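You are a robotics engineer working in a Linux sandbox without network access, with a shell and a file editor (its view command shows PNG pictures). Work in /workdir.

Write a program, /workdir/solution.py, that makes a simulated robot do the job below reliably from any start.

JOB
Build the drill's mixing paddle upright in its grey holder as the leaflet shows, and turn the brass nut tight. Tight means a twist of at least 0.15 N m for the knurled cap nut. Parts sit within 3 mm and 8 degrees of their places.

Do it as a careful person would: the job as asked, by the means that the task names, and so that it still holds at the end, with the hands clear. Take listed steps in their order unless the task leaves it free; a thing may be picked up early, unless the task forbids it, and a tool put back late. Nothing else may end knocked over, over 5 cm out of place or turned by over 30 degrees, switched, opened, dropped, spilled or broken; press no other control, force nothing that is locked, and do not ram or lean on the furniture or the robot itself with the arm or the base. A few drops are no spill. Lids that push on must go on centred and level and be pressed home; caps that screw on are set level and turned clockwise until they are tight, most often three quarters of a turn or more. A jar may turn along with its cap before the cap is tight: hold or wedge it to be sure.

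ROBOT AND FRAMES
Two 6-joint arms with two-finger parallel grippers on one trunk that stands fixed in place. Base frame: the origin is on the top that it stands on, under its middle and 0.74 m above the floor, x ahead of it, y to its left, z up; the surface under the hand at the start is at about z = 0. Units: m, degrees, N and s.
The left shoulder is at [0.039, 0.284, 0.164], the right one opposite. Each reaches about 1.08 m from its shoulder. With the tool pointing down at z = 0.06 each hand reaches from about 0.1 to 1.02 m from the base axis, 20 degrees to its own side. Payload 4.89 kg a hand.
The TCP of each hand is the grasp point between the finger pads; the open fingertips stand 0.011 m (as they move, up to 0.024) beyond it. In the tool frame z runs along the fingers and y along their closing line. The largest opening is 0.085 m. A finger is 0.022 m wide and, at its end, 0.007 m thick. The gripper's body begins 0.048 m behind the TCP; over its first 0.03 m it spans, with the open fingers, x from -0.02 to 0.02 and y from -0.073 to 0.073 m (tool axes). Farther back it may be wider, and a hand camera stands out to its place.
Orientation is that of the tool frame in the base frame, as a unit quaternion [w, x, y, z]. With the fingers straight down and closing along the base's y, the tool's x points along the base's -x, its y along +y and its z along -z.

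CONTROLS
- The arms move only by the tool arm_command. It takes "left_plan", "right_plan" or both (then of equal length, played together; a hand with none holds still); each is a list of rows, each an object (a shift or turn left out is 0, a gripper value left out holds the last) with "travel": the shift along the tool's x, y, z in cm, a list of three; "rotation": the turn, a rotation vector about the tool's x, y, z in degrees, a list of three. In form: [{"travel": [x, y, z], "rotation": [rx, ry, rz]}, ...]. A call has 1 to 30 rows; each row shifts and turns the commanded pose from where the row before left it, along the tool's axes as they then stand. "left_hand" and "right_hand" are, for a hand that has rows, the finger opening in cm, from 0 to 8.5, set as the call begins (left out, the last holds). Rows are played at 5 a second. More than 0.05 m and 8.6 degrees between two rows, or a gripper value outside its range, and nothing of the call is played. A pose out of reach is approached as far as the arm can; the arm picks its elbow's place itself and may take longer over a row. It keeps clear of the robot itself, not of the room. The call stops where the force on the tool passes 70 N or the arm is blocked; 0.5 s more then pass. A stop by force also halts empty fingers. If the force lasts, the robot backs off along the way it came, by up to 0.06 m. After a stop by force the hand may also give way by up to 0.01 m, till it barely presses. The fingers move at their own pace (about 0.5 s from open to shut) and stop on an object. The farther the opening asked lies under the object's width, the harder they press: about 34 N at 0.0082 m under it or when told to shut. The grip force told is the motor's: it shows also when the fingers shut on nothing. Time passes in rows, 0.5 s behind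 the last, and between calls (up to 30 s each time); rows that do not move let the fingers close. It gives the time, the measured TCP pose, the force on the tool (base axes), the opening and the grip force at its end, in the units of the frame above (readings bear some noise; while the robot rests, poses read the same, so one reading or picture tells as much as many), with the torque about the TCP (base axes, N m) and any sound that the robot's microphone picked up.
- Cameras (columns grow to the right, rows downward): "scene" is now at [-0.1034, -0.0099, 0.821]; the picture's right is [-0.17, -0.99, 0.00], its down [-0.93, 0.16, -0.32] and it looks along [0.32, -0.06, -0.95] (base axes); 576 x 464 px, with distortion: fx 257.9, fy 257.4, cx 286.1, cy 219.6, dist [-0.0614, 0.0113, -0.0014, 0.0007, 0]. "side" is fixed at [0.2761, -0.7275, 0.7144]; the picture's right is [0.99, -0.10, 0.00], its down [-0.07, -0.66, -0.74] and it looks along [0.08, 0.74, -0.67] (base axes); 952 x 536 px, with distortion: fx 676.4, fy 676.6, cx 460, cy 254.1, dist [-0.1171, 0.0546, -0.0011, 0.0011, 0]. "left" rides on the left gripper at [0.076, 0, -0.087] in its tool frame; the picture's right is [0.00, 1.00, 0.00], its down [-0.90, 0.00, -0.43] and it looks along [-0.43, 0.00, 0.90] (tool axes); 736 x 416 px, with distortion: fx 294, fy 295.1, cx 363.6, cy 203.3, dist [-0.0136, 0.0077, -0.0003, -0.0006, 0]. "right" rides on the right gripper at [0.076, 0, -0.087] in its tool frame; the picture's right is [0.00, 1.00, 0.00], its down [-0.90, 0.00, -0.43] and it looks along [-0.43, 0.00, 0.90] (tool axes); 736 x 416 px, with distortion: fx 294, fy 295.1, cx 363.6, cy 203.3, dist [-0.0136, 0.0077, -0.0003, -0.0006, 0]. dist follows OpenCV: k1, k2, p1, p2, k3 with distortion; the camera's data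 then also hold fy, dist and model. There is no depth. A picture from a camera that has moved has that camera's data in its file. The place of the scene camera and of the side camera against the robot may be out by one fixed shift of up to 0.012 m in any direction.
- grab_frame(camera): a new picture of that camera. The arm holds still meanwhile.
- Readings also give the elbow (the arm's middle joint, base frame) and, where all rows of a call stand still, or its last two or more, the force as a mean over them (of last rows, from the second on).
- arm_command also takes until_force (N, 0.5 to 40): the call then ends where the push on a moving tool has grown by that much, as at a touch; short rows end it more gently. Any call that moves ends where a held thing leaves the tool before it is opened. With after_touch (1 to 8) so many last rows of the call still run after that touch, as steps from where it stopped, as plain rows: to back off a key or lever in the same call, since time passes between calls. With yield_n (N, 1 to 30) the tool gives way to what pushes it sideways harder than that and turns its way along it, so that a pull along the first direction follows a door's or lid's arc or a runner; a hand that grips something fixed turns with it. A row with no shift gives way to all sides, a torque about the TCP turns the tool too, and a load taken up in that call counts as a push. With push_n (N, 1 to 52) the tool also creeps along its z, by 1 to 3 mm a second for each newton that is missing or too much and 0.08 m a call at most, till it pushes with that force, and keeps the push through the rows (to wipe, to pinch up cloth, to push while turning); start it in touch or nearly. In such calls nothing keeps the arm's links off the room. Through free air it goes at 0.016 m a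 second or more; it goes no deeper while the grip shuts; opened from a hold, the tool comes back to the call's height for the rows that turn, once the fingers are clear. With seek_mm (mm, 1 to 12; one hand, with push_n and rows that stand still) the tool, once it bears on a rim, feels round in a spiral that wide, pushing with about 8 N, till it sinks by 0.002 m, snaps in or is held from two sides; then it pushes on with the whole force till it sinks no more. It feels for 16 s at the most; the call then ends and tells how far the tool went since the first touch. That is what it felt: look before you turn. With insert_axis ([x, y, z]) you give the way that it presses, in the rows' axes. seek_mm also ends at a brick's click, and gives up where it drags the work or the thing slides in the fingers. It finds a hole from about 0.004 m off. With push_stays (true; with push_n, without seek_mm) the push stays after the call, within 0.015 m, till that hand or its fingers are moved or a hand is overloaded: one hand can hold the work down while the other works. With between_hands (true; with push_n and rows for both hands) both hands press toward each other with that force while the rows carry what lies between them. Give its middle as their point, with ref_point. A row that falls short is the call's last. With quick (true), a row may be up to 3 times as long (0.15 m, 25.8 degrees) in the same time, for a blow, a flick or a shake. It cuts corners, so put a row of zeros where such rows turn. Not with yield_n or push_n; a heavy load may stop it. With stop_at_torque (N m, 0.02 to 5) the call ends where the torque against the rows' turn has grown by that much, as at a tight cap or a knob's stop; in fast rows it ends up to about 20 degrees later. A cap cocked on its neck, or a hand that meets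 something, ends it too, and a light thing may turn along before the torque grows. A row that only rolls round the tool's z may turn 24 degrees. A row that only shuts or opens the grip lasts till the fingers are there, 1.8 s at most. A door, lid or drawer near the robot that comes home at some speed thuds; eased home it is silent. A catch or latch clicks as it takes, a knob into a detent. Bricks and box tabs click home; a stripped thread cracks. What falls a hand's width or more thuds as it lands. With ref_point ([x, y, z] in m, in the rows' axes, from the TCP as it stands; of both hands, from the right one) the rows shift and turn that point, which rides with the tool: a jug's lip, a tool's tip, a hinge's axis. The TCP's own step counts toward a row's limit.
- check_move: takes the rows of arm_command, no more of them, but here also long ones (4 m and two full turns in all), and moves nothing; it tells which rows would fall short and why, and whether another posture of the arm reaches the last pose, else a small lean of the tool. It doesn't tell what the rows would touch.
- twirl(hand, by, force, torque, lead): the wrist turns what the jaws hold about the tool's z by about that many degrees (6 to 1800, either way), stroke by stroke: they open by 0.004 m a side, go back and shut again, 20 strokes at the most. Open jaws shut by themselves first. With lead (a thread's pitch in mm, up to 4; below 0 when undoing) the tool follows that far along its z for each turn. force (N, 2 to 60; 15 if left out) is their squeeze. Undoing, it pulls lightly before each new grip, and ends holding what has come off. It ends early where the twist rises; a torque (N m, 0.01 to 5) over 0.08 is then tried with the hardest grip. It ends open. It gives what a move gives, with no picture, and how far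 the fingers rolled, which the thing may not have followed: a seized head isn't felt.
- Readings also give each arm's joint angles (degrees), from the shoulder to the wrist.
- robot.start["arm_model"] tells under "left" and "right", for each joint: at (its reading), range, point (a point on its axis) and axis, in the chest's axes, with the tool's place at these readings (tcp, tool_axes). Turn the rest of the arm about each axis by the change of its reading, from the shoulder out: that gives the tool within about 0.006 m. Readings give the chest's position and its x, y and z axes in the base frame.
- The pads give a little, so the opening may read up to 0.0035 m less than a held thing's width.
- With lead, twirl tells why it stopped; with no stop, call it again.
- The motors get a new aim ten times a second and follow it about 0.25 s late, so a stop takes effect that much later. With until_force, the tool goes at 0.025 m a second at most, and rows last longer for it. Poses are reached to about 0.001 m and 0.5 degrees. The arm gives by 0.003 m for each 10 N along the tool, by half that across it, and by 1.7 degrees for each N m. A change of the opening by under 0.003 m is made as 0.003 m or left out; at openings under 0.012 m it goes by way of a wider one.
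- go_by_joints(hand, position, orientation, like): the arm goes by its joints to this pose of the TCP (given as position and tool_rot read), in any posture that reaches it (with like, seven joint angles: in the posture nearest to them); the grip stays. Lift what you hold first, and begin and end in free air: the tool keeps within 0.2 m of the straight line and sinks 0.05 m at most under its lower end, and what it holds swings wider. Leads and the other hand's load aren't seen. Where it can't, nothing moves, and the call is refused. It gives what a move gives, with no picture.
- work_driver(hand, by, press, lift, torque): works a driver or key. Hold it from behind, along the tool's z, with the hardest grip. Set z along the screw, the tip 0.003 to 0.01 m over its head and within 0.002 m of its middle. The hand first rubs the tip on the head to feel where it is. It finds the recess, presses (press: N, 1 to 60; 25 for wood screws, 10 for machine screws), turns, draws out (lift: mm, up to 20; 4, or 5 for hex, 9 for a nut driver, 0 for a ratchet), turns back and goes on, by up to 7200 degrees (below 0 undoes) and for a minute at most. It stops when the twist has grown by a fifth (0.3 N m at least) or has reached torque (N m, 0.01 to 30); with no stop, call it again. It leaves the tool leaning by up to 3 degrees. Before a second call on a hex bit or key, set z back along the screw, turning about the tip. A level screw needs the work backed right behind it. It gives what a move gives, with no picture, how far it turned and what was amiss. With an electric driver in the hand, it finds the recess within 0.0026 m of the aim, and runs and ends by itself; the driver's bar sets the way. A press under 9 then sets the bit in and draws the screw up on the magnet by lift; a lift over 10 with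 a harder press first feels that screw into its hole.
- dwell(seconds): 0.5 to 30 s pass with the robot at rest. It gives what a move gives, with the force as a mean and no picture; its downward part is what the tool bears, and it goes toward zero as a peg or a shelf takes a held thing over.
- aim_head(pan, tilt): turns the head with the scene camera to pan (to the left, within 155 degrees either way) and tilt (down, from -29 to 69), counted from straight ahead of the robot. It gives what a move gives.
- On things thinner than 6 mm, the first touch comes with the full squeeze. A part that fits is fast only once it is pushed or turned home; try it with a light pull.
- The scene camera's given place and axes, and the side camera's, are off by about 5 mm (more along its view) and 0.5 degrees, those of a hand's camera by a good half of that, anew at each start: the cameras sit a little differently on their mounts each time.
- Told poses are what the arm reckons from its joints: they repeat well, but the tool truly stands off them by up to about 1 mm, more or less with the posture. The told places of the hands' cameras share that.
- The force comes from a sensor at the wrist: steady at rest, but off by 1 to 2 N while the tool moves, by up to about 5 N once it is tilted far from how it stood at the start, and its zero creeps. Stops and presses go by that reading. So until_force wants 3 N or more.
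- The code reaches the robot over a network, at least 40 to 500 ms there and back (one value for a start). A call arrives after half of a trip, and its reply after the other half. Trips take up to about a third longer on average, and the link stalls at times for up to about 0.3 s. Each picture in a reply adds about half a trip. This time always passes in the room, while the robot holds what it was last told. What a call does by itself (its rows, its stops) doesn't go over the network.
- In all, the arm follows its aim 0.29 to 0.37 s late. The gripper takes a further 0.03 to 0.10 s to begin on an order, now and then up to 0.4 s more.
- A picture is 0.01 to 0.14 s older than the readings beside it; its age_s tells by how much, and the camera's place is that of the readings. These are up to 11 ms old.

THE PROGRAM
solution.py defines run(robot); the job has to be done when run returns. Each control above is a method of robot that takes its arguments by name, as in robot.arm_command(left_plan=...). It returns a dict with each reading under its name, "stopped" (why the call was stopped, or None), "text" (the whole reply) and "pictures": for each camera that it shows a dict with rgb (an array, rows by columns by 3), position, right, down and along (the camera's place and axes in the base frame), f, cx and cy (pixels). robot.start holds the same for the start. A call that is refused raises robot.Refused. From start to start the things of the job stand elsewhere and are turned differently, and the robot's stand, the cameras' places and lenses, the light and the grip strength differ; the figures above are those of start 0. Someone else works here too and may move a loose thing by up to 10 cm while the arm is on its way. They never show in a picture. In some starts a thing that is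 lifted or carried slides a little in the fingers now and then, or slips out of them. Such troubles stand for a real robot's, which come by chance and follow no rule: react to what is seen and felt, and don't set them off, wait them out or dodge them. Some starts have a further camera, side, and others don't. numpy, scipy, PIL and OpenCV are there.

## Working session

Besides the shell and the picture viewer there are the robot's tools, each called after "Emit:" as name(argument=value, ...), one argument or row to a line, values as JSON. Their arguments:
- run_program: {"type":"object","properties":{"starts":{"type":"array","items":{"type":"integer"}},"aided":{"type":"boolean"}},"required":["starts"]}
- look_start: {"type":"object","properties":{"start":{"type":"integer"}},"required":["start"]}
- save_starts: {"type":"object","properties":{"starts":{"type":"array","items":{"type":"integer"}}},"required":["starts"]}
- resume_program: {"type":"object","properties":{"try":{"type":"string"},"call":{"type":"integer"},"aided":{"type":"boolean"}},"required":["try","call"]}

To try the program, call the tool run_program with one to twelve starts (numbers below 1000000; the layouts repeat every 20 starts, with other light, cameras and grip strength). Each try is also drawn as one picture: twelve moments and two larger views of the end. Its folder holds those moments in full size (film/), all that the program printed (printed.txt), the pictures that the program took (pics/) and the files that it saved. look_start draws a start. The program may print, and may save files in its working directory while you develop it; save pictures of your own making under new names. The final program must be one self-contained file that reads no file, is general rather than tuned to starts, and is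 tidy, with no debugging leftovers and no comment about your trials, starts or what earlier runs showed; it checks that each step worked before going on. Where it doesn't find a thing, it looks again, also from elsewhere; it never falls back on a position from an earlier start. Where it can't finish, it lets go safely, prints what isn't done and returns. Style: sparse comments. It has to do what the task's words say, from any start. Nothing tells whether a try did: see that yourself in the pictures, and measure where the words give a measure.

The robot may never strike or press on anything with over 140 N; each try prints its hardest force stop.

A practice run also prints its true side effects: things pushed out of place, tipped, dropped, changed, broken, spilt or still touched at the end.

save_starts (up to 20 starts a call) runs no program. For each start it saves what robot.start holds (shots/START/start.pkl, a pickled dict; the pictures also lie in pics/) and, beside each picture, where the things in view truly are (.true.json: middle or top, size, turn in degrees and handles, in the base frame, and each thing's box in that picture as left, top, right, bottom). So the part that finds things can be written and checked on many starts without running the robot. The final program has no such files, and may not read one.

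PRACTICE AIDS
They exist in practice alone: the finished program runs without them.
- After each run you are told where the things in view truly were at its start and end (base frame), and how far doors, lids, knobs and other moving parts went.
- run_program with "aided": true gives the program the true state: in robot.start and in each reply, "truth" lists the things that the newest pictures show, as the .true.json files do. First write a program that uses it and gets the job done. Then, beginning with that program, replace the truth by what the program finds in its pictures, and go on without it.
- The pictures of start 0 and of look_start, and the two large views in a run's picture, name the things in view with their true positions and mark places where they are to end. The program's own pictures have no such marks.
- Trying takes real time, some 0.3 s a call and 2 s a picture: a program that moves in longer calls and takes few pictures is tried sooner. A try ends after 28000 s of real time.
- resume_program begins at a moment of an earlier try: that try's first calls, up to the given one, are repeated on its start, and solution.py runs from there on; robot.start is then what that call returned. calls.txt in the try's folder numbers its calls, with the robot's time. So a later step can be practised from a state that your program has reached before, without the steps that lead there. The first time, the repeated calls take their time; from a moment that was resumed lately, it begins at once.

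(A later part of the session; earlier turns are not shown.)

View /workdir/v/a.png

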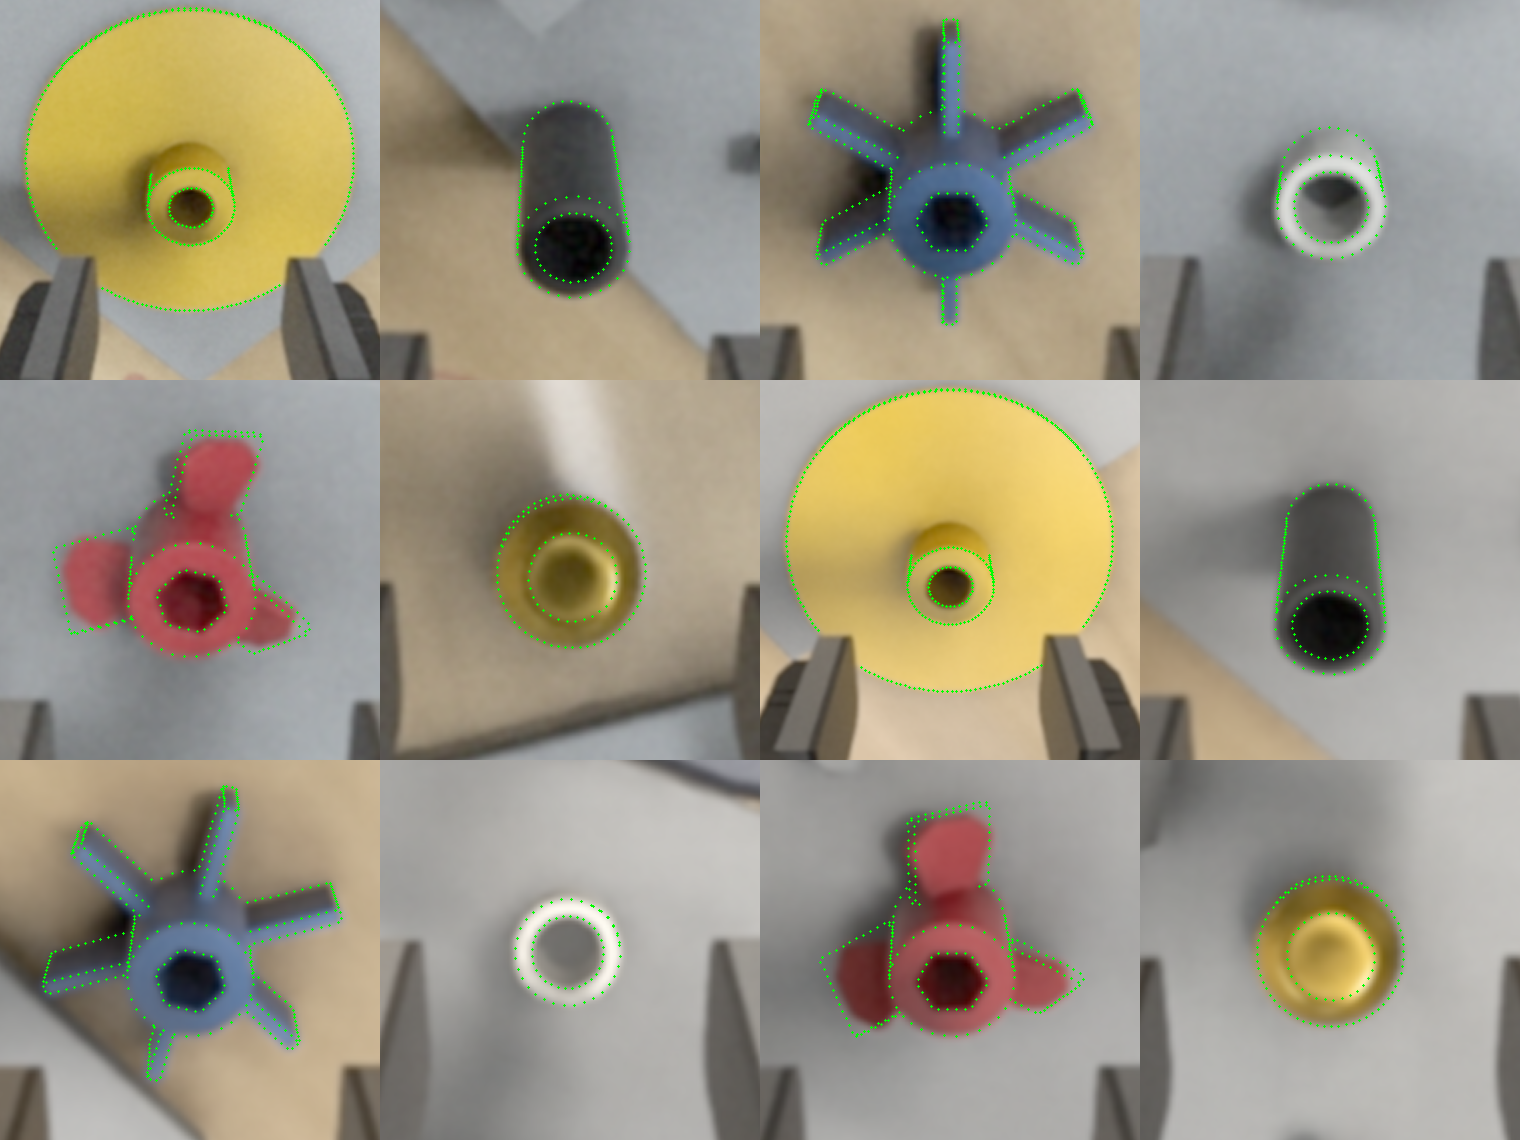

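```bash
cd /workdir && ls -la . src && cat src/a_geom.py
```

```text
.:
total 96
drwxr-xr-x  8 agent agent  4096 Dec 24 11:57 .
drwxr-xr-x 22 root  root   4096 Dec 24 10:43 ..
-rw-r--r--  1 agent agent  3816 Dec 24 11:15 base_x.py
-rw-r--r--  1 agent agent   665 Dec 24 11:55 data.py
-rw-r--r--  1 agent agent  1684 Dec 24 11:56 dev.py
-rw-r--r--  1 agent agent  1235 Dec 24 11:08 kin_x.py
-rw-r--r--  1 agent agent   538 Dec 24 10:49 mont.py
-rw-r--r--  1 agent agent  2714 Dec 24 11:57 mounts.pkl
drwxr-xr-x  2 agent agent  4096 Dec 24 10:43 pics
drwxr-xr-x 30 agent agent  4096 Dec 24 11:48 runs
drwxr-xr-x 22 agent agent  4096 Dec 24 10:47 shots
-rw-r--r--  1 agent agent 21326 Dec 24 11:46 solution.py
drwxr-xr-x  2 agent agent  4096 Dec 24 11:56 src
drwxr-xr-x  3 agent agent  4096 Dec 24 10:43 start0
-rw-r--r--  1 agent agent   708 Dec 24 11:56 t1.py
-rw-r--r--  1 agent agent   927 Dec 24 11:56 t2.py
-rw-r--r--  1 agent agent   580 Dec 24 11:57 t3.py
drwxr-xr-x  2 agent agent  4096 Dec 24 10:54 v
-rw-r--r--  1 agent agent  1620 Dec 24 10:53 vt.py

src:
total 44
drwxr-xr-x 2 agent agent 4096 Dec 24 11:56 .
drwxr-xr-x 8 agent agent 4096 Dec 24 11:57 ..
-rw-r--r-- 1 agent agent 6937 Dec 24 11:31 a_geom.py
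-rw-r--r-- 1 agent agent 5912 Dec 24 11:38 b_arm.py
-rw-r--r-- 1 agent agent 7329 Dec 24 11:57 c_fit.py
-rw-r--r-- 1 agent agent 8477 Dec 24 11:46 t_aided.py
"""Builds the mixing paddle in its holder with the right arm and its hand camera."""
import cv2
import numpy as np
from scipy.spatial import ConvexHull
from scipy.spatial.transform import Rotation

MM = 0.001
UP = np.array([0.0, 0.0, 1.0])


class Failure(Exception):
    pass


# ---------------------------------------------------------------- poses (4 x 4, m, degrees)

def pose(position=(0, 0, 0), turn=(0, 0, 0)):
    out = np.eye(4)
    out[:3, :3] = cv2.Rodrigues(np.radians(np.array(turn, float)))[0]
    out[:3, 3] = position
    return out


def shift(x=0.0, y=0.0, z=0.0):
    return pose((x, y, z))


def spin(degrees):
    return pose(turn=(0, 0, degrees))


def pitch(degrees):
    return pose(turn=(0, degrees, 0))


DOWN = pitch(180)
inv = np.linalg.inv
norm = np.linalg.norm


def apply(frame, points):
    return points @ frame[:3, :3].T + frame[:3, 3]


def turn_of(frame):
    return Rotation.from_matrix(frame[:3, :3]).as_rotvec(degrees=True)


def yaw_of(frame):
    return np.degrees(np.arctan2(frame[1, 0] - frame[0, 1], frame[0, 0] + frame[1, 1]))


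def tilt_of(frame):
    return np.degrees(np.arccos(np.clip(frame[2, 2], -1, 1)))


def wrap(degrees, period=360):
    return (degrees + period / 2) % period - period / 2


def at_height(frame, z):
    return shift(z=z - frame[2, 3]) @ frame


def upright(frame, z):
    return pose((frame[0, 3], frame[1, 3], z), (0, 0, yaw_of(frame)))


# ---------------------------------------------------------------- shapes (given in mm)

def ring(radius, z, sides=32):
    angles = (np.arange(sides) + 0.5) * 2 * np.pi / sides
    return np.stack([radius * np.cos(angles), radius * np.sin(angles), np.full(sides, z)], 1)


def hexagon(across_flats, z):
    return ring(across_flats / np.sqrt(3), z, 6)


def cylinder(radius, low, high, sides=32):
    return np.vstack([ring(radius, low, sides), ring(radius, high, sides)])


def box(xs, ys, zs):
    return np.array([(x, y, z) for x in xs for y in ys for z in zs], float)


def planes_of(corners):
    return np.unique(ConvexHull(corners).equations.round(7), axis=0)


def spread(a, b, spacing):
    count = max(1, round(norm(b - a) / spacing))
    return a + (b - a) * ((np.arange(count) + 0.5) / count)[:, None]


class Solids:
    """Convex bodies, each given by its planes."""

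    def __init__(self, bodies):
        self.bodies = list(bodies)
        self.planes = np.vstack(self.bodies)
        self.starts = np.cumsum([0] + [len(body) for body in self.bodies[:-1]])

    def placed(self, frame):
        back = inv(frame)
        return [body @ back for body in self.bodies]

    def distance(self, points):
        heights = points @ self.planes[:, :3].T + self.planes[:, 3]
        return np.maximum.reduceat(heights, self.starts, 1).min(1)

    def hide(self, points, eye):
        heights = points @ self.planes[:, :3].T + self.planes[:, 3] + 0.15 * MM
        rates = (eye - points) @ self.planes[:, :3].T + 1e-12
        cross = -heights / rates
        enter = np.maximum.reduceat(np.where(rates < 0, cross, 0), self.starts, 1)
        leave = np.minimum.reduceat(np.where(rates > 0, cross, 1), self.starts, 1)
        return (leave > np.maximum(enter, 0)).any(1)


class Shape:
    """Convex bodies plus the mouths of bores, sampled along every edge that can show in a picture."""

    def __init__(self, bodies, mouths=(), spacing=1.5):
        self.corners = [np.array(body) * MM for body in bodies]
        self.solids = Solids(planes_of(corners) for corners in self.corners)
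        edges = []
        for corners in self.corners:
            hull = ConvexHull(corners)
            for face, others in enumerate(hull.neighbors):
                for k, other in enumerate(others):
                    one, two = hull.equations[[face, other], :3]
                    if face < other and one @ two < 0.9999:
                        edges.append((*corners[np.delete(hull.simplices[face], k)], one, two, one @ two < 0.85))
        for mouth, facing in mouths:
            for a, b in zip(mouth * MM, np.roll(mouth, 1, 0) * MM):
                edges.append((a, b, UP * facing, UP * facing, True))
        rows = [(*point, *(b - a) / norm(b - a), *one, *two, sharp)
                for a, b, one, two, sharp in edges for point in spread(a, b, spacing * MM)]
        self.points, self.tangents, self.one, self.two, sharp = np.split(np.array(rows), [3, 6, 9, 12], 1)
        self.sharp = sharp[:, 0] > 0

    def edges(self, eye):
        """The edge points and their tangents that an eye, given in the shape's frame, sees."""
        sight = eye - self.points
        one, two = (sight * self.one).sum(1) > 0, (sight * self.two).sum(1) > 0
        seen = np.flatnonzero((one != two) | (one & self.sharp))
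        seen = seen[~self.solids.hide(self.points[seen], eye)]
        return self.points[seen], self.tangents[seen]


def around(body, count):
    return [apply(spin(360 * k / count), body) for k in range(count)]


def bore(outline, size, height):
    return [(outline(size, height), 1), (outline(size, 0), -1)]


class Part:
    def __init__(self, name, shape, height, hub, bite, seat, period=None):
        self.name, self.shape, self.period = name, shape, period
        self.height, self.hub, self.bite, self.seat = height * MM, hub * MM, bite * MM, seat * MM


PROPELLER_BLADE = apply(pose((0, 0, 7), (35, 0, 0)), box((9, 24), (-8, 8), (-1, 1)))
SHAFT = Part('shaft', Shape([np.vstack([hexagon(10, 0), hexagon(10, 200)]), cylinder(11, 52, 68),
                             cylinder(2.5, 200, 213, 16)], spacing=2.5), 213, 10, 54, 5, 60)
GUARD = Part('splash guard', Shape([cylinder(50, 0, 2.5, 96), cylinder(12, 2, 22)], bore(ring, 6.15, 22)),
             22, 24, 14, 73)
LONG_SPACER = Part('long spacer', Shape([cylinder(9, 0, 45)], bore(ring, 6.15, 45)), 45, 18, 15, 95)
TURBINE = Part('turbine', Shape([cylinder(10.5, 0, 24), *around(box((9, 27), (-1.2, 1.2), (0, 13)), 6)],
                                bore(hexagon, 10.5, 24)), 24, 21, 9, 140, 60)
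SHORT_SPACER = Part('short spacer', Shape([cylinder(9, 0, 20)], bore(ring, 6.15, 20)), 20, 18, 13, 164)
PROPELLER = Part('propeller', Shape([cylinder(10.5, 0, 24), *around(PROPELLER_BLADE, 3)],
                                    bore(hexagon, 10.5, 24)), 24, 21, 9, 184, 120)
NUT = Part('cap nut', Shape([np.vstack([cylinder(13, 0, 13), ring(7.5, 18)])]), 18, 26, 15, 209)
PARTS = [SHAFT, GUARD, LONG_SPACER, TURBINE, SHORT_SPACER, PROPELLER, NUT]

HOLDER = Shape([box((-50, 50), (-40, 40), (0, 37))], [(hexagon(10.8, 37), 1)], 2.5)
BOARD_TOP = 8 * MM
STAND = np.array([55, -105, 0])
BOARD = Shape([box((-100, 100), (-140, 140), (0, 8)), box((-20, 20), (-20, 20), (8, 40)) + STAND,
               cylinder(3.5, 8, 20, 16) + (60, -30, 0), cylinder(3.5, 8, 20, 16) + (-5, -30, 0)], spacing=4)
LEAFLET = Shape([np.vstack([box((0, 193), (-210, 210), (0,)), box((193,), (-210, 210), (265,))])], spacing=6)
SHAFT_TOP = SHAFT.seat + SHAFT.height
```

```bash
cd /workdir && cat src/b_arm.py src/c_fit.py
```

```text
# ---------------------------------------------------------------- the robot

RIGHT_BASE, LEFT_BASE = np.array([0.06, -0.42, 0.164]), np.array([0.06, 0.42, 0.164])
ROBOT = [planes_of(body * MM) for body in (
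    cylinder(48, 0, 90, 16), box((-110, 75), (-27, 27), (88, 112)),
    cylinder(82, 0, 250, 16) + (60, 420, 0), cylinder(82, 0, 250, 16) + (60, -420, 0))]
FINGERTIP, PALM = 23.5 * MM, 46 * MM
MID_HEADING = 50
TRAVEL_Z, CEILING = 0.30, 0.34


def filled(xs, ys, zs, spacing):
    axes = [np.linspace(*ends, 2 + int((ends[1] - ends[0]) / spacing)) for ends in (xs, ys, zs)]
    return box(*axes) * MM


def hand_boxes(opening):
    """The gripper and its camera in the tool frame, as (x, y, z) ranges in mm."""
    half = opening / 2 / MM
    finger = [((-11.5, 11.5), (half, half + 8), (8, 23.5)), ((-14, 14), (half, half + 18), (-15, 8)),
              ((-20, 20), (half, min(half + 38, 73)), (-40, -15)), ((-20, 20), (0, 73), (-85, -40))]
    other = [(xs, (-ys[1], -ys[0]), zs) for xs, ys, zs in finger]
    return finger + other + [((-62, 100), (-20, 20), (-120, -75)), ((-40, 40), (-42, 42), (-190, -80))]


def hand_points(opening):
    return np.vstack([filled(*ranges, 6 if ranges[2][0] > -20 else 16) for ranges in hand_boxes(opening)])


def right_arm_links(tool):
    """Balls (centres, radii) along the right arm for a tool pose, or None if the posture is awkward."""
    along = tool[:3, 2]
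    wrist = tool[:3, 3] - 0.242 * along
    out = wrist - RIGHT_BASE
    if np.hypot(*out[:2]) < 0.2:
        return None
    swing = np.arctan2(out[1], out[0]) - np.arcsin(0.134 / np.hypot(*out[:2]))
    ahead, side = np.array([np.cos(swing), np.sin(swing), 0]), np.array([-np.sin(swing), np.cos(swing), 0])
    back = np.cross(side, along)
    if norm(back) < 0.4:
        return None
    back /= norm(back)
    middle = wrist + 0.1 * back
    first = middle - 0.127 * side
    reach, rise = (first - RIGHT_BASE) @ ahead, first[2] - RIGHT_BASE[2]
    bend = np.arccos(np.clip((reach ** 2 + rise ** 2 - 0.425 ** 2 - 0.392 ** 2) / (2 * 0.425 * 0.392), -1, 1))
    roll = np.arctan2(-tool[:3, 1] @ back, tool[:3, 0] @ back)
    if not 15 < np.degrees(bend) < 160 or abs(np.degrees(roll)) > 160:
        return None
    lift = np.arctan2(rise, reach) + np.arctan2(0.392 * np.sin(bend), 0.425 + 0.392 * np.cos(bend))
    elbow = RIGHT_BASE + 0.425 * (np.cos(lift) * ahead + np.sin(lift) * UP)
    links = [(wrist + 0.07 * along, wrist - 0.02 * along, 0.05), (wrist, middle, 0.05), (middle, first, 0.055),
             (first, first, 0.088), (first, elbow, 0.06)]
    balls = np.array([(*centre, radius) for a, b, radius in links for centre in spread(a, b, 0.03)])
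    return balls[:, :3], balls[:, 3]


def between(a, b, step, turn):
    """Poses from a to b; the heading never passes the far side, where the wrist's range ends."""
    def split(frame):
        heading = wrap(yaw_of(frame @ DOWN) - MID_HEADING) + MID_HEADING
        return np.array([*frame[:3, 3], heading, *turn_of(spin(-heading) @ frame @ DOWN)])
    start, change = split(a), split(b) - split(a)
    count = max(1, int(np.ceil(max(norm(change[:3]) / step, (abs(change[3]) + norm(change[4:])) / turn))))
    states = [start + change * (k + 1) / count for k in range(count)]
    return [shift(*state[:3]) @ spin(state[3]) @ pose(turn=state[4:]) @ DOWN for state in states]


class Arm:
    def __init__(self, robot, side):
        self.robot, self.side, self.reply = robot, side, robot.start
        self.aim, self.aim_known = self.tool, False

    def read(self, name):
        return self.reply[f'{self.side}_{name}']

    @property
    def tool(self):
        w, x, y, z = self.read('tool_rot')
        return pose(self.read('position'), Rotation.from_quat([x, y, z, w]).as_rotvec(degrees=True))

    def rows(self, goals, step, turn):
        frames = [self.aim]
        for goal in goals:
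            frames += between(frames[-1], goal, step, turn)
        steps = [inv(a) @ b for a, b in zip(frames, frames[1:])]
        return [{'travel': (s[:3, 3] * 100).tolist(), 'rotation': turn_of(s).tolist()} for s in steps]

    def reaches(self, *goals):
        try:
            reply = self.robot.check_move(**{f'{self.side}_plan': self.rows(goals, 0.3, 60)})
        except self.robot.Refused as e:
            print('refused', e)
            return False
        if 'every row is in reach' not in reply['text']: print(reply['text'])
        return 'every row is in reach' in reply['text']

    def move(self, *goals, step=0.045, turn=8, opening=None, **options):
        """Goes through the goals; tells whether it ran without a stop."""
        rows = self.rows(goals, step, turn)
        if opening is not None:
            options[f'{self.side}_hand'] = opening * 100
        for first in range(0, len(rows), 30):
            self.reply = self.robot.arm_command(**{f'{self.side}_plan': rows[first:first + 30]}, **options)
            if self.reply['stopped']:
                break
        free = not (self.reply['stopped'] or 'push_n' in options or 'yield_n' in options)
        self.aim = goals[-1] if free and self.aim_known and self.near(goals[-1], 1.2 * MM, 0.8) else self.tool
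        self.aim_known = free
        return not self.reply['stopped']

    def near(self, goal, distance, angle):
        error = inv(goal) @ self.tool
        return norm(error[:3, 3]) < distance and norm(turn_of(error)) < angle

    def settle(self, goal):
        for _ in range(2):
            if self.near(goal, 0.7 * MM, 0.5):
                break
            self.aim = self.tool
            self.move(goal)

    def go(self, *goals, **options):
        if not self.move(*goals, **options) or not self.near(goals[-1], 8 * MM, 4):
            raise Failure(f'the {self.side} arm did not get where it was sent')

    def fingers(self, opening):
        self.move(self.aim, self.aim, opening=opening)
        return self.read('opening')

# ---------------------------------------------------------------- fitting shapes to pictures

def sample(image, pixels):
    """Bilinear look-up at an array of pixels; zero outside the picture."""
    flat = pixels.reshape(-1, 2).astype(np.float32)
    padded = np.resize(flat, (len(flat) // 1024 + 1, 1024, 2))
    values = cv2.remap(image, padded, None, cv2.INTER_LINEAR).reshape(-1, *image.shape[2:])
    return values[:len(flat)].reshape(*pixels.shape[:-1], *image.shape[2:])


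class View:
    """One picture of the hand camera. The mount is the camera's offset from its told place."""

    def __init__(self, picture, tool, opening, mount):
        self.told = np.eye(4)
        self.told[:3] = np.array([picture[key] for key in ('right', 'down', 'along', 'position')]).T
        self.focal = np.array([picture['f'], picture.get('fy', picture['f'])])
        self.centre = np.array([picture['cx'], picture['cy']])
        self.distortion = picture.get('dist', [0] * 5)
        self.tool, self.mount = tool, mount
        self.rgb = cv2.GaussianBlur(np.asarray(picture['rgb'], np.float32), (0, 0), 0.7)
        self.slopes = [cv2.Sobel(self.rgb, cv2.CV_32F, *order, scale=1 / 8) for order in ((1, 0), (0, 1))]
        self.level = cv2.GaussianBlur(self.rgb.mean(2), (0, 0), 3) + 20
        self.hand = [apply(tool, box(*ranges) * MM) for ranges in hand_boxes(opening)[:8]]

    @property
    def camera(self):
        return self.told @ self.mount

    def project(self, points):
        local = apply(inv(self.camera), points)
        depth = np.maximum(local[..., 2], 0.01)
        x, y = np.clip(local[..., 0] / depth, -3, 3), np.clip(local[..., 1] / depth, -3, 3)
        k1, k2, p1, p2, k3 = self.distortion
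        r = x * x + y * y
        radial = 1 + r * (k1 + r * (k2 + r * k3))
        return self.centre + self.focal * np.stack([x * radial + 2 * p1 * x * y + p2 * (r + 2 * x * x),
                                                    y * radial + p1 * (r + 2 * y * y) + 2 * p2 * x * y], -1)

    def inside(self, pixels, border=3):
        return ((pixels > border) & (pixels < np.array(self.rgb.shape[1::-1]) - 1 - border)).all(-1)

    def outline(self, shape, frame, screens=()):
        """Visible edge points of a placed shape: places, pixels and the edges' normals in the picture."""
        eye = self.camera[:3, 3]
        points, tangents = shape.edges(apply(inv(frame), eye))
        points, tangents = apply(frame, points), tangents @ frame[:3, :3].T
        pixels = self.project(points)
        along = self.project(points + tangents * MM) - pixels
        length = norm(along, axis=1)
        scale = self.focal[0] * MM / norm(points - eye, axis=1)
        keep = self.inside(pixels) & (length > 0.15 * scale)
        keep[keep] = ~Solids([*map(box_planes, self.hand), *screens]).hide(points[keep], eye)
        return points[keep], pixels[keep], (along[keep] / length[keep, None])[:, ::-1] * (1, -1)

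    def contrast(self, pixels, normals):
        across = sum(sample(self.slopes[k], pixels) * normals[..., k, None] for k in range(2))
        lengthwise = sum(sample(self.slopes[k], pixels) * normals[..., 1 - k, None] * (1 - 2 * k) for k in range(2))
        return np.maximum(norm(across, axis=-1) - 0.7 * norm(lengthwise, axis=-1), 0)

    def nearest_edges(self, pixels, normals, reach):
        """For each point the offset along its normal to the best edge, and that edge's weight."""
        offsets = np.arange(-reach - 0.5, reach + 0.51, 0.5)
        profile = self.contrast(pixels[:, None] + offsets[:, None] * normals[:, None], normals[:, None])
        profile /= sample(self.level, pixels)[:, None]
        before, here, after = profile[:, :-2], profile[:, 1:-1], profile[:, 2:]
        weight = np.where((here >= before) & (here > after), here ** 2 / (here ** 2 + EDGE_LEVEL ** 2), 0)
        best = (weight * np.exp(-(offsets[1:-1] / reach) ** 2)).argmax(1)
        before, here, after, weight = (a[np.arange(len(best)), best] for a in (before, here, after, weight))
        return offsets[best + 1] + 0.25 * (before - after) / np.minimum(before - 2 * here + after, -1e-9), weight


def box_planes(corners):
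    sides = corners[[4, 2, 1]] - corners[0]
    sides /= norm(sides, axis=1)[:, None]
    return np.vstack([np.c_[sides, -sides @ corners[7]], np.c_[-sides, sides @ corners[0]]])


EDGE_LEVEL = 0.04
ON_TABLE = (20, 20, 0.02, 0.02, 0.02, 10)
LOOSE = (10, 10, 10, 15, 15, 15)


class Fit:
    """A shape whose pose is being fitted; slack gives the mm and degrees it may move about the pivot's axes."""

    def __init__(self, shape, frame, slack, pivot=None, screens=()):
        self.shape, self.screens = shape, screens
        self.pivot = frame if pivot is None else pivot
        self.local = inv(self.pivot) @ frame
        self.slack = np.array(slack) * np.repeat([MM, np.pi / 180], 3)
        self.change = np.zeros(6)
        self.support, self.count = 0.0, 0

    @property
    def frame(self):
        return self.pivot @ pose(self.change[:3], np.degrees(self.change[3:])) @ self.local


def refine(fits, views, reaches=(4, 3, 2, 2, 1.5, 1.5), mount=None):
    """Pulls the shapes' edges onto those in the views; a mount that is given is fitted along, in place."""
    for reach in reaches:
        unknown = 6 * len(fits) + 6
        slopes, gaps, weights = [np.zeros((0, unknown))], [[]], [[]]
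        for k, fit in enumerate(fits):
            agree = []
            for view in views:
                points, pixels, normals = view.outline(fit.shape, fit.frame, fit.screens)
                if not len(points):
                    continue
                gap, weight = view.nearest_edges(pixels, normals, reach)
                seen = apply(inv(view.camera), points)
                push = normals * view.focal / seen[:, 2:]
                push = np.c_[push, -(push * seen[:, :2]).sum(1) / seen[:, 2]]
                own = push @ (inv(view.camera) @ fit.pivot)[:3, :3]
                slope = np.zeros((len(points), unknown))
                slope[:, 6 * k:6 * k + 6] = np.c_[own, np.cross(apply(inv(fit.pivot), points) - fit.change[:3], own)]
                if mount is not None:
                    slope[:, -6:] = -np.c_[push, np.cross(seen, push)]
                slopes.append(slope), gaps.append(gap), weights.append(weight)
                agree.extend(weight * np.exp(-gap ** 2))
            fit.support, fit.count = np.sum(agree) / max(len(agree), 1), len(agree)
        slopes, gaps, weights = np.vstack(slopes), np.concatenate(gaps), np.concatenate(weights)
        offset = np.zeros(6) if mount is None else np.r_[mount[:3, 3], np.radians(turn_of(mount))]
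        state = np.concatenate([fit.change for fit in fits] + [offset])
        stiffness = np.concatenate([fit.slack for fit in fits] + [[4 * MM] * 3 + [0.01] * 3]) ** -2.0
        step = np.zeros(unknown)
        for width in np.geomspace(reach, reach / 3.5, 4):
            trusted = slopes.T * weights / (1 + ((gaps - slopes @ step) / width) ** 2) ** 2
            step = np.linalg.solve(trusted @ slopes + np.diag(stiffness), trusted @ gaps - stiffness * state)
        for k, fit in enumerate(fits):
            fit.change = fit.change + step[6 * k:6 * k + 6]
        if mount is not None:
            mount[:] = mount @ pose(step[-6:-3], np.degrees(step[-3:]))
    return fits[0]
```

```bash
cd /workdir && cat src/t_aided.py data.py dev.py t1.py t3.py
```

```text
import pickle, builtins
LOG = open('log.txt', 'w')
def print(*a):
    builtins.print(*a, file=LOG, flush=True)
    if a[0] in ('FAIL', 'DROPPED'): builtins.print(*a)
TRUE = {'shaft': 'paddle shaft', 'splash guard': 'splash guard', 'long spacer': 'long spacer', 'turbine': 'six-blade turbine', 'short spacer': 'short spacer', 'propeller': 'three-blade propeller', 'cap nut': 'knurled cap nut'}
np.set_printoptions(suppress=True, precision=4, linewidth=200)

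def grip_frame(part, heading, lean):
    depth = part.bite - 0.011 * abs(np.sin(np.radians(lean)))
    return spin(heading) @ shift(z=part.height - depth) @ pitch(lean) @ DOWN @ shift(z=-FINGERTIP)

def clearance(tool, points, solids, hand_only=False):
    links = right_arm_links(tool)
    if links is None: return -1
    return min(solids.distance(apply(tool, points)).min(), (solids.distance(links[0]) - links[1]).min())

class Job:
    def __init__(s, robot):
        s.robot = robot; s.arm = Arm(robot, 'right'); s.T = {}; s.log = []; s.note(robot.start)
        s.where = {}
    def note(s, r):
        for t in r.get('truth') or []: s.T[t['name']] = t
    def look(s, tag):
        r = s.robot.grab_frame(camera='right'); s.note(r)
        s.log.append(dict(tag=tag, truth=r.get('truth'), tool=s.arm.tool, opening=s.arm.read('opening'), t=s.arm.reply['t'], text=r['text']))
        pickle.dump(s.log, open('log.pkl', 'wb'))
    def say(s, tag):
        a = s.arm; extra = [l for l in a.reply['text'].split('\n') if not l.startswith(('t:', 'left_', 'right_', 'chest', 'head', 'right joints', 'left joints'))]
        print(tag, 't', a.reply['t'], a.tool[:3, 3], 'F', a.read('wrist_force'), 'M', a.read('moment'), 'op', a.read('opening'), extra)
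    def true(s, part):
        t = s.T[TRUE[part.name]]; f = pose((*t['centre'][:2], t['centre'][2] - part.height / 2), (0, 0, t['yaw']))
        return f @ shift(x=-0.0033) if part is PROPELLER else f
    def update(s):
        for p in PARTS: s.where[p] = s.true(p)
        t = s.T['paddle holder']; s.holder = pose((*t['centre'][:2], 0), (0, 0, t['yaw']))
        t = s.T['paddle leaflet']; s.leaflet = pose((*t['centre'][:2], 0), (0, 0, t['yaw'] + 90)) @ shift(x=-0.0965)
    def obstacles(s, but=None):
        b = ROBOT + HOLDER.solids.placed(s.holder) + BOARD.solids.placed(s.board)[1:] + LEAFLET.solids.placed(s.leaflet)
        for p in PARTS:
            if p is not but: b += p.shape.solids.placed(s.where[p])
        return Solids(b)
    def travel(s, goal, z=TRAVEL_Z, **kw):
        s.arm.go(at_height(s.arm.aim, z), at_height(goal, max(z, goal[2, 3])), goal, **kw)
    def plan(s, part, leans=(0, 12, -12, 22, -22)):
        w = s.where[part]; solids = s.obstacles(part); pts = hand_points(part.hub + 0.016); out = []
        slab = Solids(BOARD.solids.placed(s.board)[:1])
        for lean in leans:
            for h in (range(30, 360, 60) if part is SHAFT else range(0, 360, 15)):
                g = grip_frame(part, h, lean); t = w @ g
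                c = min(clearance(shift(z=z) @ t, pts, solids) for z in (0, 0.05))
                if slab.distance(apply(t, pts)).min() < 0.001: c -= 0.02
                out.append((min(c, 0.015) - abs(lean) * 0.0004 - abs(wrap(yaw_of(t @ DOWN) - MID_HEADING)) * 2e-5, c, h, lean, g))
            if max(o[1] for o in out) > 0.012: break
        out.sort(key=lambda o: -o[0])
        for sc, c, h, lean, g in out[:4]:
            t = w @ g
            if s.arm.reaches(at_height(s.arm.aim, TRAVEL_Z), at_height(t, TRAVEL_Z), t):
                print('plan', part.name, 'clear %.3f' % c, 'yaw %.0f' % yaw_of(t @ DOWN), 'lean', lean); return g, lean
            print('  no reach', h, lean)
        return out[0][4], out[0][3]
    def pick(s, part):
        a = s.arm
        for k in range(4):
            s.update(); w = s.where[part]; g, lean = s.plan(part); t = w @ g; op = part.hub + 0.016
            side = at_height(t @ shift(y=0.06 * (1 if (t[:3, 1] @ (np.array([0.2, 0.05, 0]) - t[:3, 3])) > 0 else -1)), 0.265)
            s.travel(side, z=0.28, opening=op); s.look(part.name + ':side')
            if norm(s.true(part) - w) > 0.002: print('MOVED', part.name, w[:3, 3], s.T[TRUE[part.name]]); continue
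            pre = shift(z=0.05) @ t if part is not SHAFT else at_height(t, 0.26)
            a.go(at_height(t, 0.265), pre); s.look(part.name + ':pre')
            if norm(s.true(part) - w) > 0.002: print('MOVED', part.name, w[:3, 3], s.T[TRUE[part.name]]); continue
            if s.T[TRUE[part.name]]['tilt'] > 20: raise Failure('tipped ' + str(s.T[TRUE[part.name]]))
            ok = a.move(t, step=0.005, until_force=6); s.say('down')
            if not ok: continue
            a.fingers(0); s.say('shut'); s.look(part.name + ':shut')
            if a.read('opening') < part.hub - 0.004: a.fingers(op); continue
            s.grip = inv(a.tool) @ w
            a.go(shift(z=0.04) @ t, step=0.01); s.say('lifted'); s.look(part.name + ':lifted'); s.held(part)
            if a.read('opening') < part.hub - 0.004: print('DROPPED', s.T[TRUE[part.name]]); a.fingers(op); continue
            return g, lean
        raise Failure('pick')
    def held(s, part):
        g = inv(s.arm.tool) @ s.true(part)
        print('   held', part.name, 'offset', ((g[:3, 3] - s.grip[:3, 3]) * 1000).round(1), 'yaw', round(yaw_of(inv(s.grip) @ g), 1), 'tilt', s.T[TRUE[part.name]]['tilt'])
    def goal(s, part, z):
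        solids = s.obstacles(part); best = []
        for h in range(0, 360, part.period or 15):
            t = s.holder @ spin(h) @ shift(z=z) @ inv(s.grip); y = yaw_of(t @ DOWN)
            if right_arm_links(t) is not None: best.append((abs(wrap(y - MID_HEADING)) + 0.5 * abs(wrap(y - yaw_of(s.arm.aim @ DOWN))), h, t))
        return min(best)[2]
    def mount(s, part):
        a = s.arm
        for k in range(3):
            g, lean = s.pick(part)
            if part is NUT and lean:
                print('nut needs staging'); return
            t = s.goal(part, 0.075 if part is SHAFT else SHAFT_TOP + 0.02)
            s.travel(t, z=t[2, 3]); s.say('over'); s.look(part.name + ':over'); s.held(part)
            if a.read('opening') < part.hub - 0.004:
                print('DROPPED', s.T[TRUE[part.name]]); s.look('dropped'); s.robot.grab_frame(camera='scene'); s.note(s.robot.grab_frame(camera='scene')); print(s.T); continue
            h0 = s.holder; s.update()
            if norm(h0 - s.holder) > 0.002: print('HOLDER MOVED', s.holder[:3, 3])
            if norm((inv(a.tool) @ s.true(part))[:3, 3] - s.grip[:3, 3]) > 0.002 or abs(yaw_of(inv(s.grip) @ inv(a.tool) @ s.true(part))) > 2.5: s.grip = inv(a.tool) @ s.true(part)
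            t = s.goal(part, 0.042 if part is SHAFT else SHAFT_TOP + 0.004); a.go(t); a.settle(t)
            low = max(PALM and SHAFT_TOP - PALM + 0.003, t[2, 3] - ((0.042 if part is SHAFT else SHAFT_TOP + 0.004) - part.seat) - 0.003)
            a.move(at_height(t, low), step=0.004, until_force=4); s.say('in'); s.look(part.name + ':in')
            bottom = (a.tool @ s.grip)[2, 3]; print('   bottom %.4f' % bottom, s.T[TRUE[part.name]])
            if part is NUT: return
            if a.tool[2, 3] > low + 0.007:
                print('STUCK'); a.move(a.aim, a.aim, push_n=10, seek_mm=4); s.say('seek')
                a.move(at_height(a.aim, low), step=0.004, until_force=4); s.say('in2')
            a.fingers(part.hub + 0.014); s.say('open')
            a.go(at_height(a.aim, 0.27)); s.look(part.name + ':after'); print('   after', s.T[TRUE[part.name]], s.T['paddle shaft'])
            return
    def run(s):
        left = Arm(s.robot, 'left'); q1 = left.read('joint angles')[0]
        arc = [shift(*LEFT_BASE[:2]) @ spin(-q) @ shift(0.36, -0.134, CEILING) @ DOWN for q in np.linspace(q1, -140, 16)]
        left.go(at_height(left.aim, CEILING), *arc, arc[-1] @ shift(x=-0.26))
        s.arm.go(at_height(s.arm.aim, CEILING), opening=0.085)
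        for i, (x, y, z, yaw) in enumerate(((0.2, -0.08, CEILING, -80), (0.17, -0.17, 0.30, 0), (0.17, 0.17, 0.33, 0), (0.2, 0.17, 0.28, 90), (0.24, 0.1, 0.33, 180), (0.24, -0.12, 0.28, 180))):
            s.arm.go(shift(x, y, z) @ spin(yaw) @ DOWN); s.look('survey%d' % i)
        s.say('surveyed')
        s.board = shift(0.17, s.T['paddle shaft']['centre'][1] + 0.105)
        for part in PARTS: s.mount(part)

def run(robot):
    j = Job(robot)
    try: j.run()
    except Failure as e: print('FAIL', e); j.say('fail')
    except Exception:
        import traceback; print(traceback.format_exc())
import glob, pickle, json, numpy as np
from PIL import Image
def run(d):
    L=pickle.load(open(d+'/log.pkl','rb')); F=[f for f in sorted(glob.glob(d+'/pics/*_right.png'),key=lambda f:int(f.split('/')[-1].split('_')[0])) if '/000_' not in f]
    for l,f in zip(L,F): l['file']=f; l['T']={t['name']:t for t in l['truth'] or []}
    return L
def pic(f):
    d=json.load(open(f.replace('.png','.json'))); d['rgb']=np.array(Image.open(f).convert('RGB')); return d
def runs():
    best={}
    for d in sorted(glob.glob('runs/01[012]_start*')): best[int(d.split('start')[1])]=d
    return dict(sorted(best.items()))
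def get(L,tag): return [l for l in L if l['tag']==tag]
import data, time
src=''.join(open('src/'+f).read() for f in ('a_geom.py','b_arm.py','c_fit.py'))
import os
if os.path.exists('src/d_find.py'): src+=open('src/d_find.py').read()
exec(src)
from vt import tile
np.set_printoptions(suppress=True,precision=2,linewidth=200)
TRUE = {'shaft': 'paddle shaft', 'splash guard': 'splash guard', 'long spacer': 'long spacer', 'turbine': 'six-blade turbine', 'short spacer': 'short spacer', 'propeller': 'three-blade propeller', 'cap nut': 'knurled cap nut'}
def true(T,part):
    t=T[TRUE[part.name]]; f=pose((*t['centre'][:2],t['centre'][2]-part.height/2),(0,0,t['yaw']))
    return f@shift(x=-0.0033) if part is PROPELLER else f
def fixtures(L):
    T={}
    for l in L[:6]: T.update(l['T'])
    t=T['paddle holder']; h=pose((*t['centre'][:2],0),(0,0,t['yaw']))
    t=T['paddle leaflet']; lf=pose((*t['centre'][:2],0),(0,0,t['yaw']+90))@shift(x=-0.0965)
    return T,h,shift(0.17,T['paddle shaft']['centre'][1]+0.105),lf
def view(l,mount): return View(data.pic(l['file']),l['tool'],l['opening'],mount)
def draw(v,items,centre=None,half=40,zoom=6,gamma=0.6,dots=True):
    im=data_rgb(v)
    if centre is None: c=np.array([368,208]); hw,hh=368,208
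    else: c=v.project(np.array(centre)); hw=hh=half
    o=c-(hw,hh); M=np.array([[zoom,0,-zoom*o[0]],[0,zoom,-zoom*o[1]]],float)
    out=cv2.warpAffine(im,M,(int(2*hw*zoom),int(2*hh*zoom)),flags=cv2.INTER_CUBIC)
    out=(np.clip(out/255,0,1)**gamma*255).astype(np.uint8)
    for shape,frame in items if dots else ():
        _,px,_=v.outline(shape,frame)
        for p in (px-o)*zoom: cv2.circle(out,(int(round(p[0])),int(round(p[1]))),1,(0,255,0),-1)
    return out
def data_rgb(v): return v.rgb
from dev import *
M={}
for n,d in data.runs().items():
    L=data.run(d); T,h,b,lf=fixtures(L); mount=np.eye(4); V=[view(l,mount) for l in L[:6]]
    t=time.time()
    F=[Fit(HOLDER,h,ON_TABLE),Fit(BOARD,b,ON_TABLE)]
    refine(F,V,(8,6,4,3,2,1.5,1.5),mount); M[n]=mount
    print(n,'mount',mount[:3,3]*1000,turn_of(mount),'holder',F[0].change[:2]*1000,np.degrees(F[0].change[5]).round(2),round(F[0].support,2),'board',F[1].change[:2]*1000,np.degrees(F[1].change[5]).round(2),round(F[1].support,2),round(time.time()-t,1))
    if n==7: tile([draw(v,[(HOLDER,F[0].frame),(BOARD,F[1].frame),(LEAFLET,lf)],zoom=2,gamma=.8) for v in (V[1],V[4])],1,'v/a.png')
import pickle; pickle.dump(M,open('mounts.pkl','wb'))
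from dev import *
import pickle
M=pickle.load(open('mounts.pkl','rb')); ims=[]
for n in (2,4):
    L=data.run(data.runs()[n])
    for part in PARTS[1:]:
        l=data.get(L,part.name+':pre')[-1]; l0=data.get(L,part.name+':side')[-1]; v=view(l,M[n]); v0=view(l0,M[n])
        f=refine([Fit(part.shape,true(l['T'],part),LOOSE)],[v,v0]); print(part.name,f.change[:3]*1000,np.degrees(f.change[3:]),round(f.support,2))
        h=55 if part is not GUARD else 95
        ims.append(draw(v,[(part.shape,f.frame)],apply(f.frame,UP*part.height/2),half=h,zoom=190/h))
tile(ims,4,'v/a.png')
```

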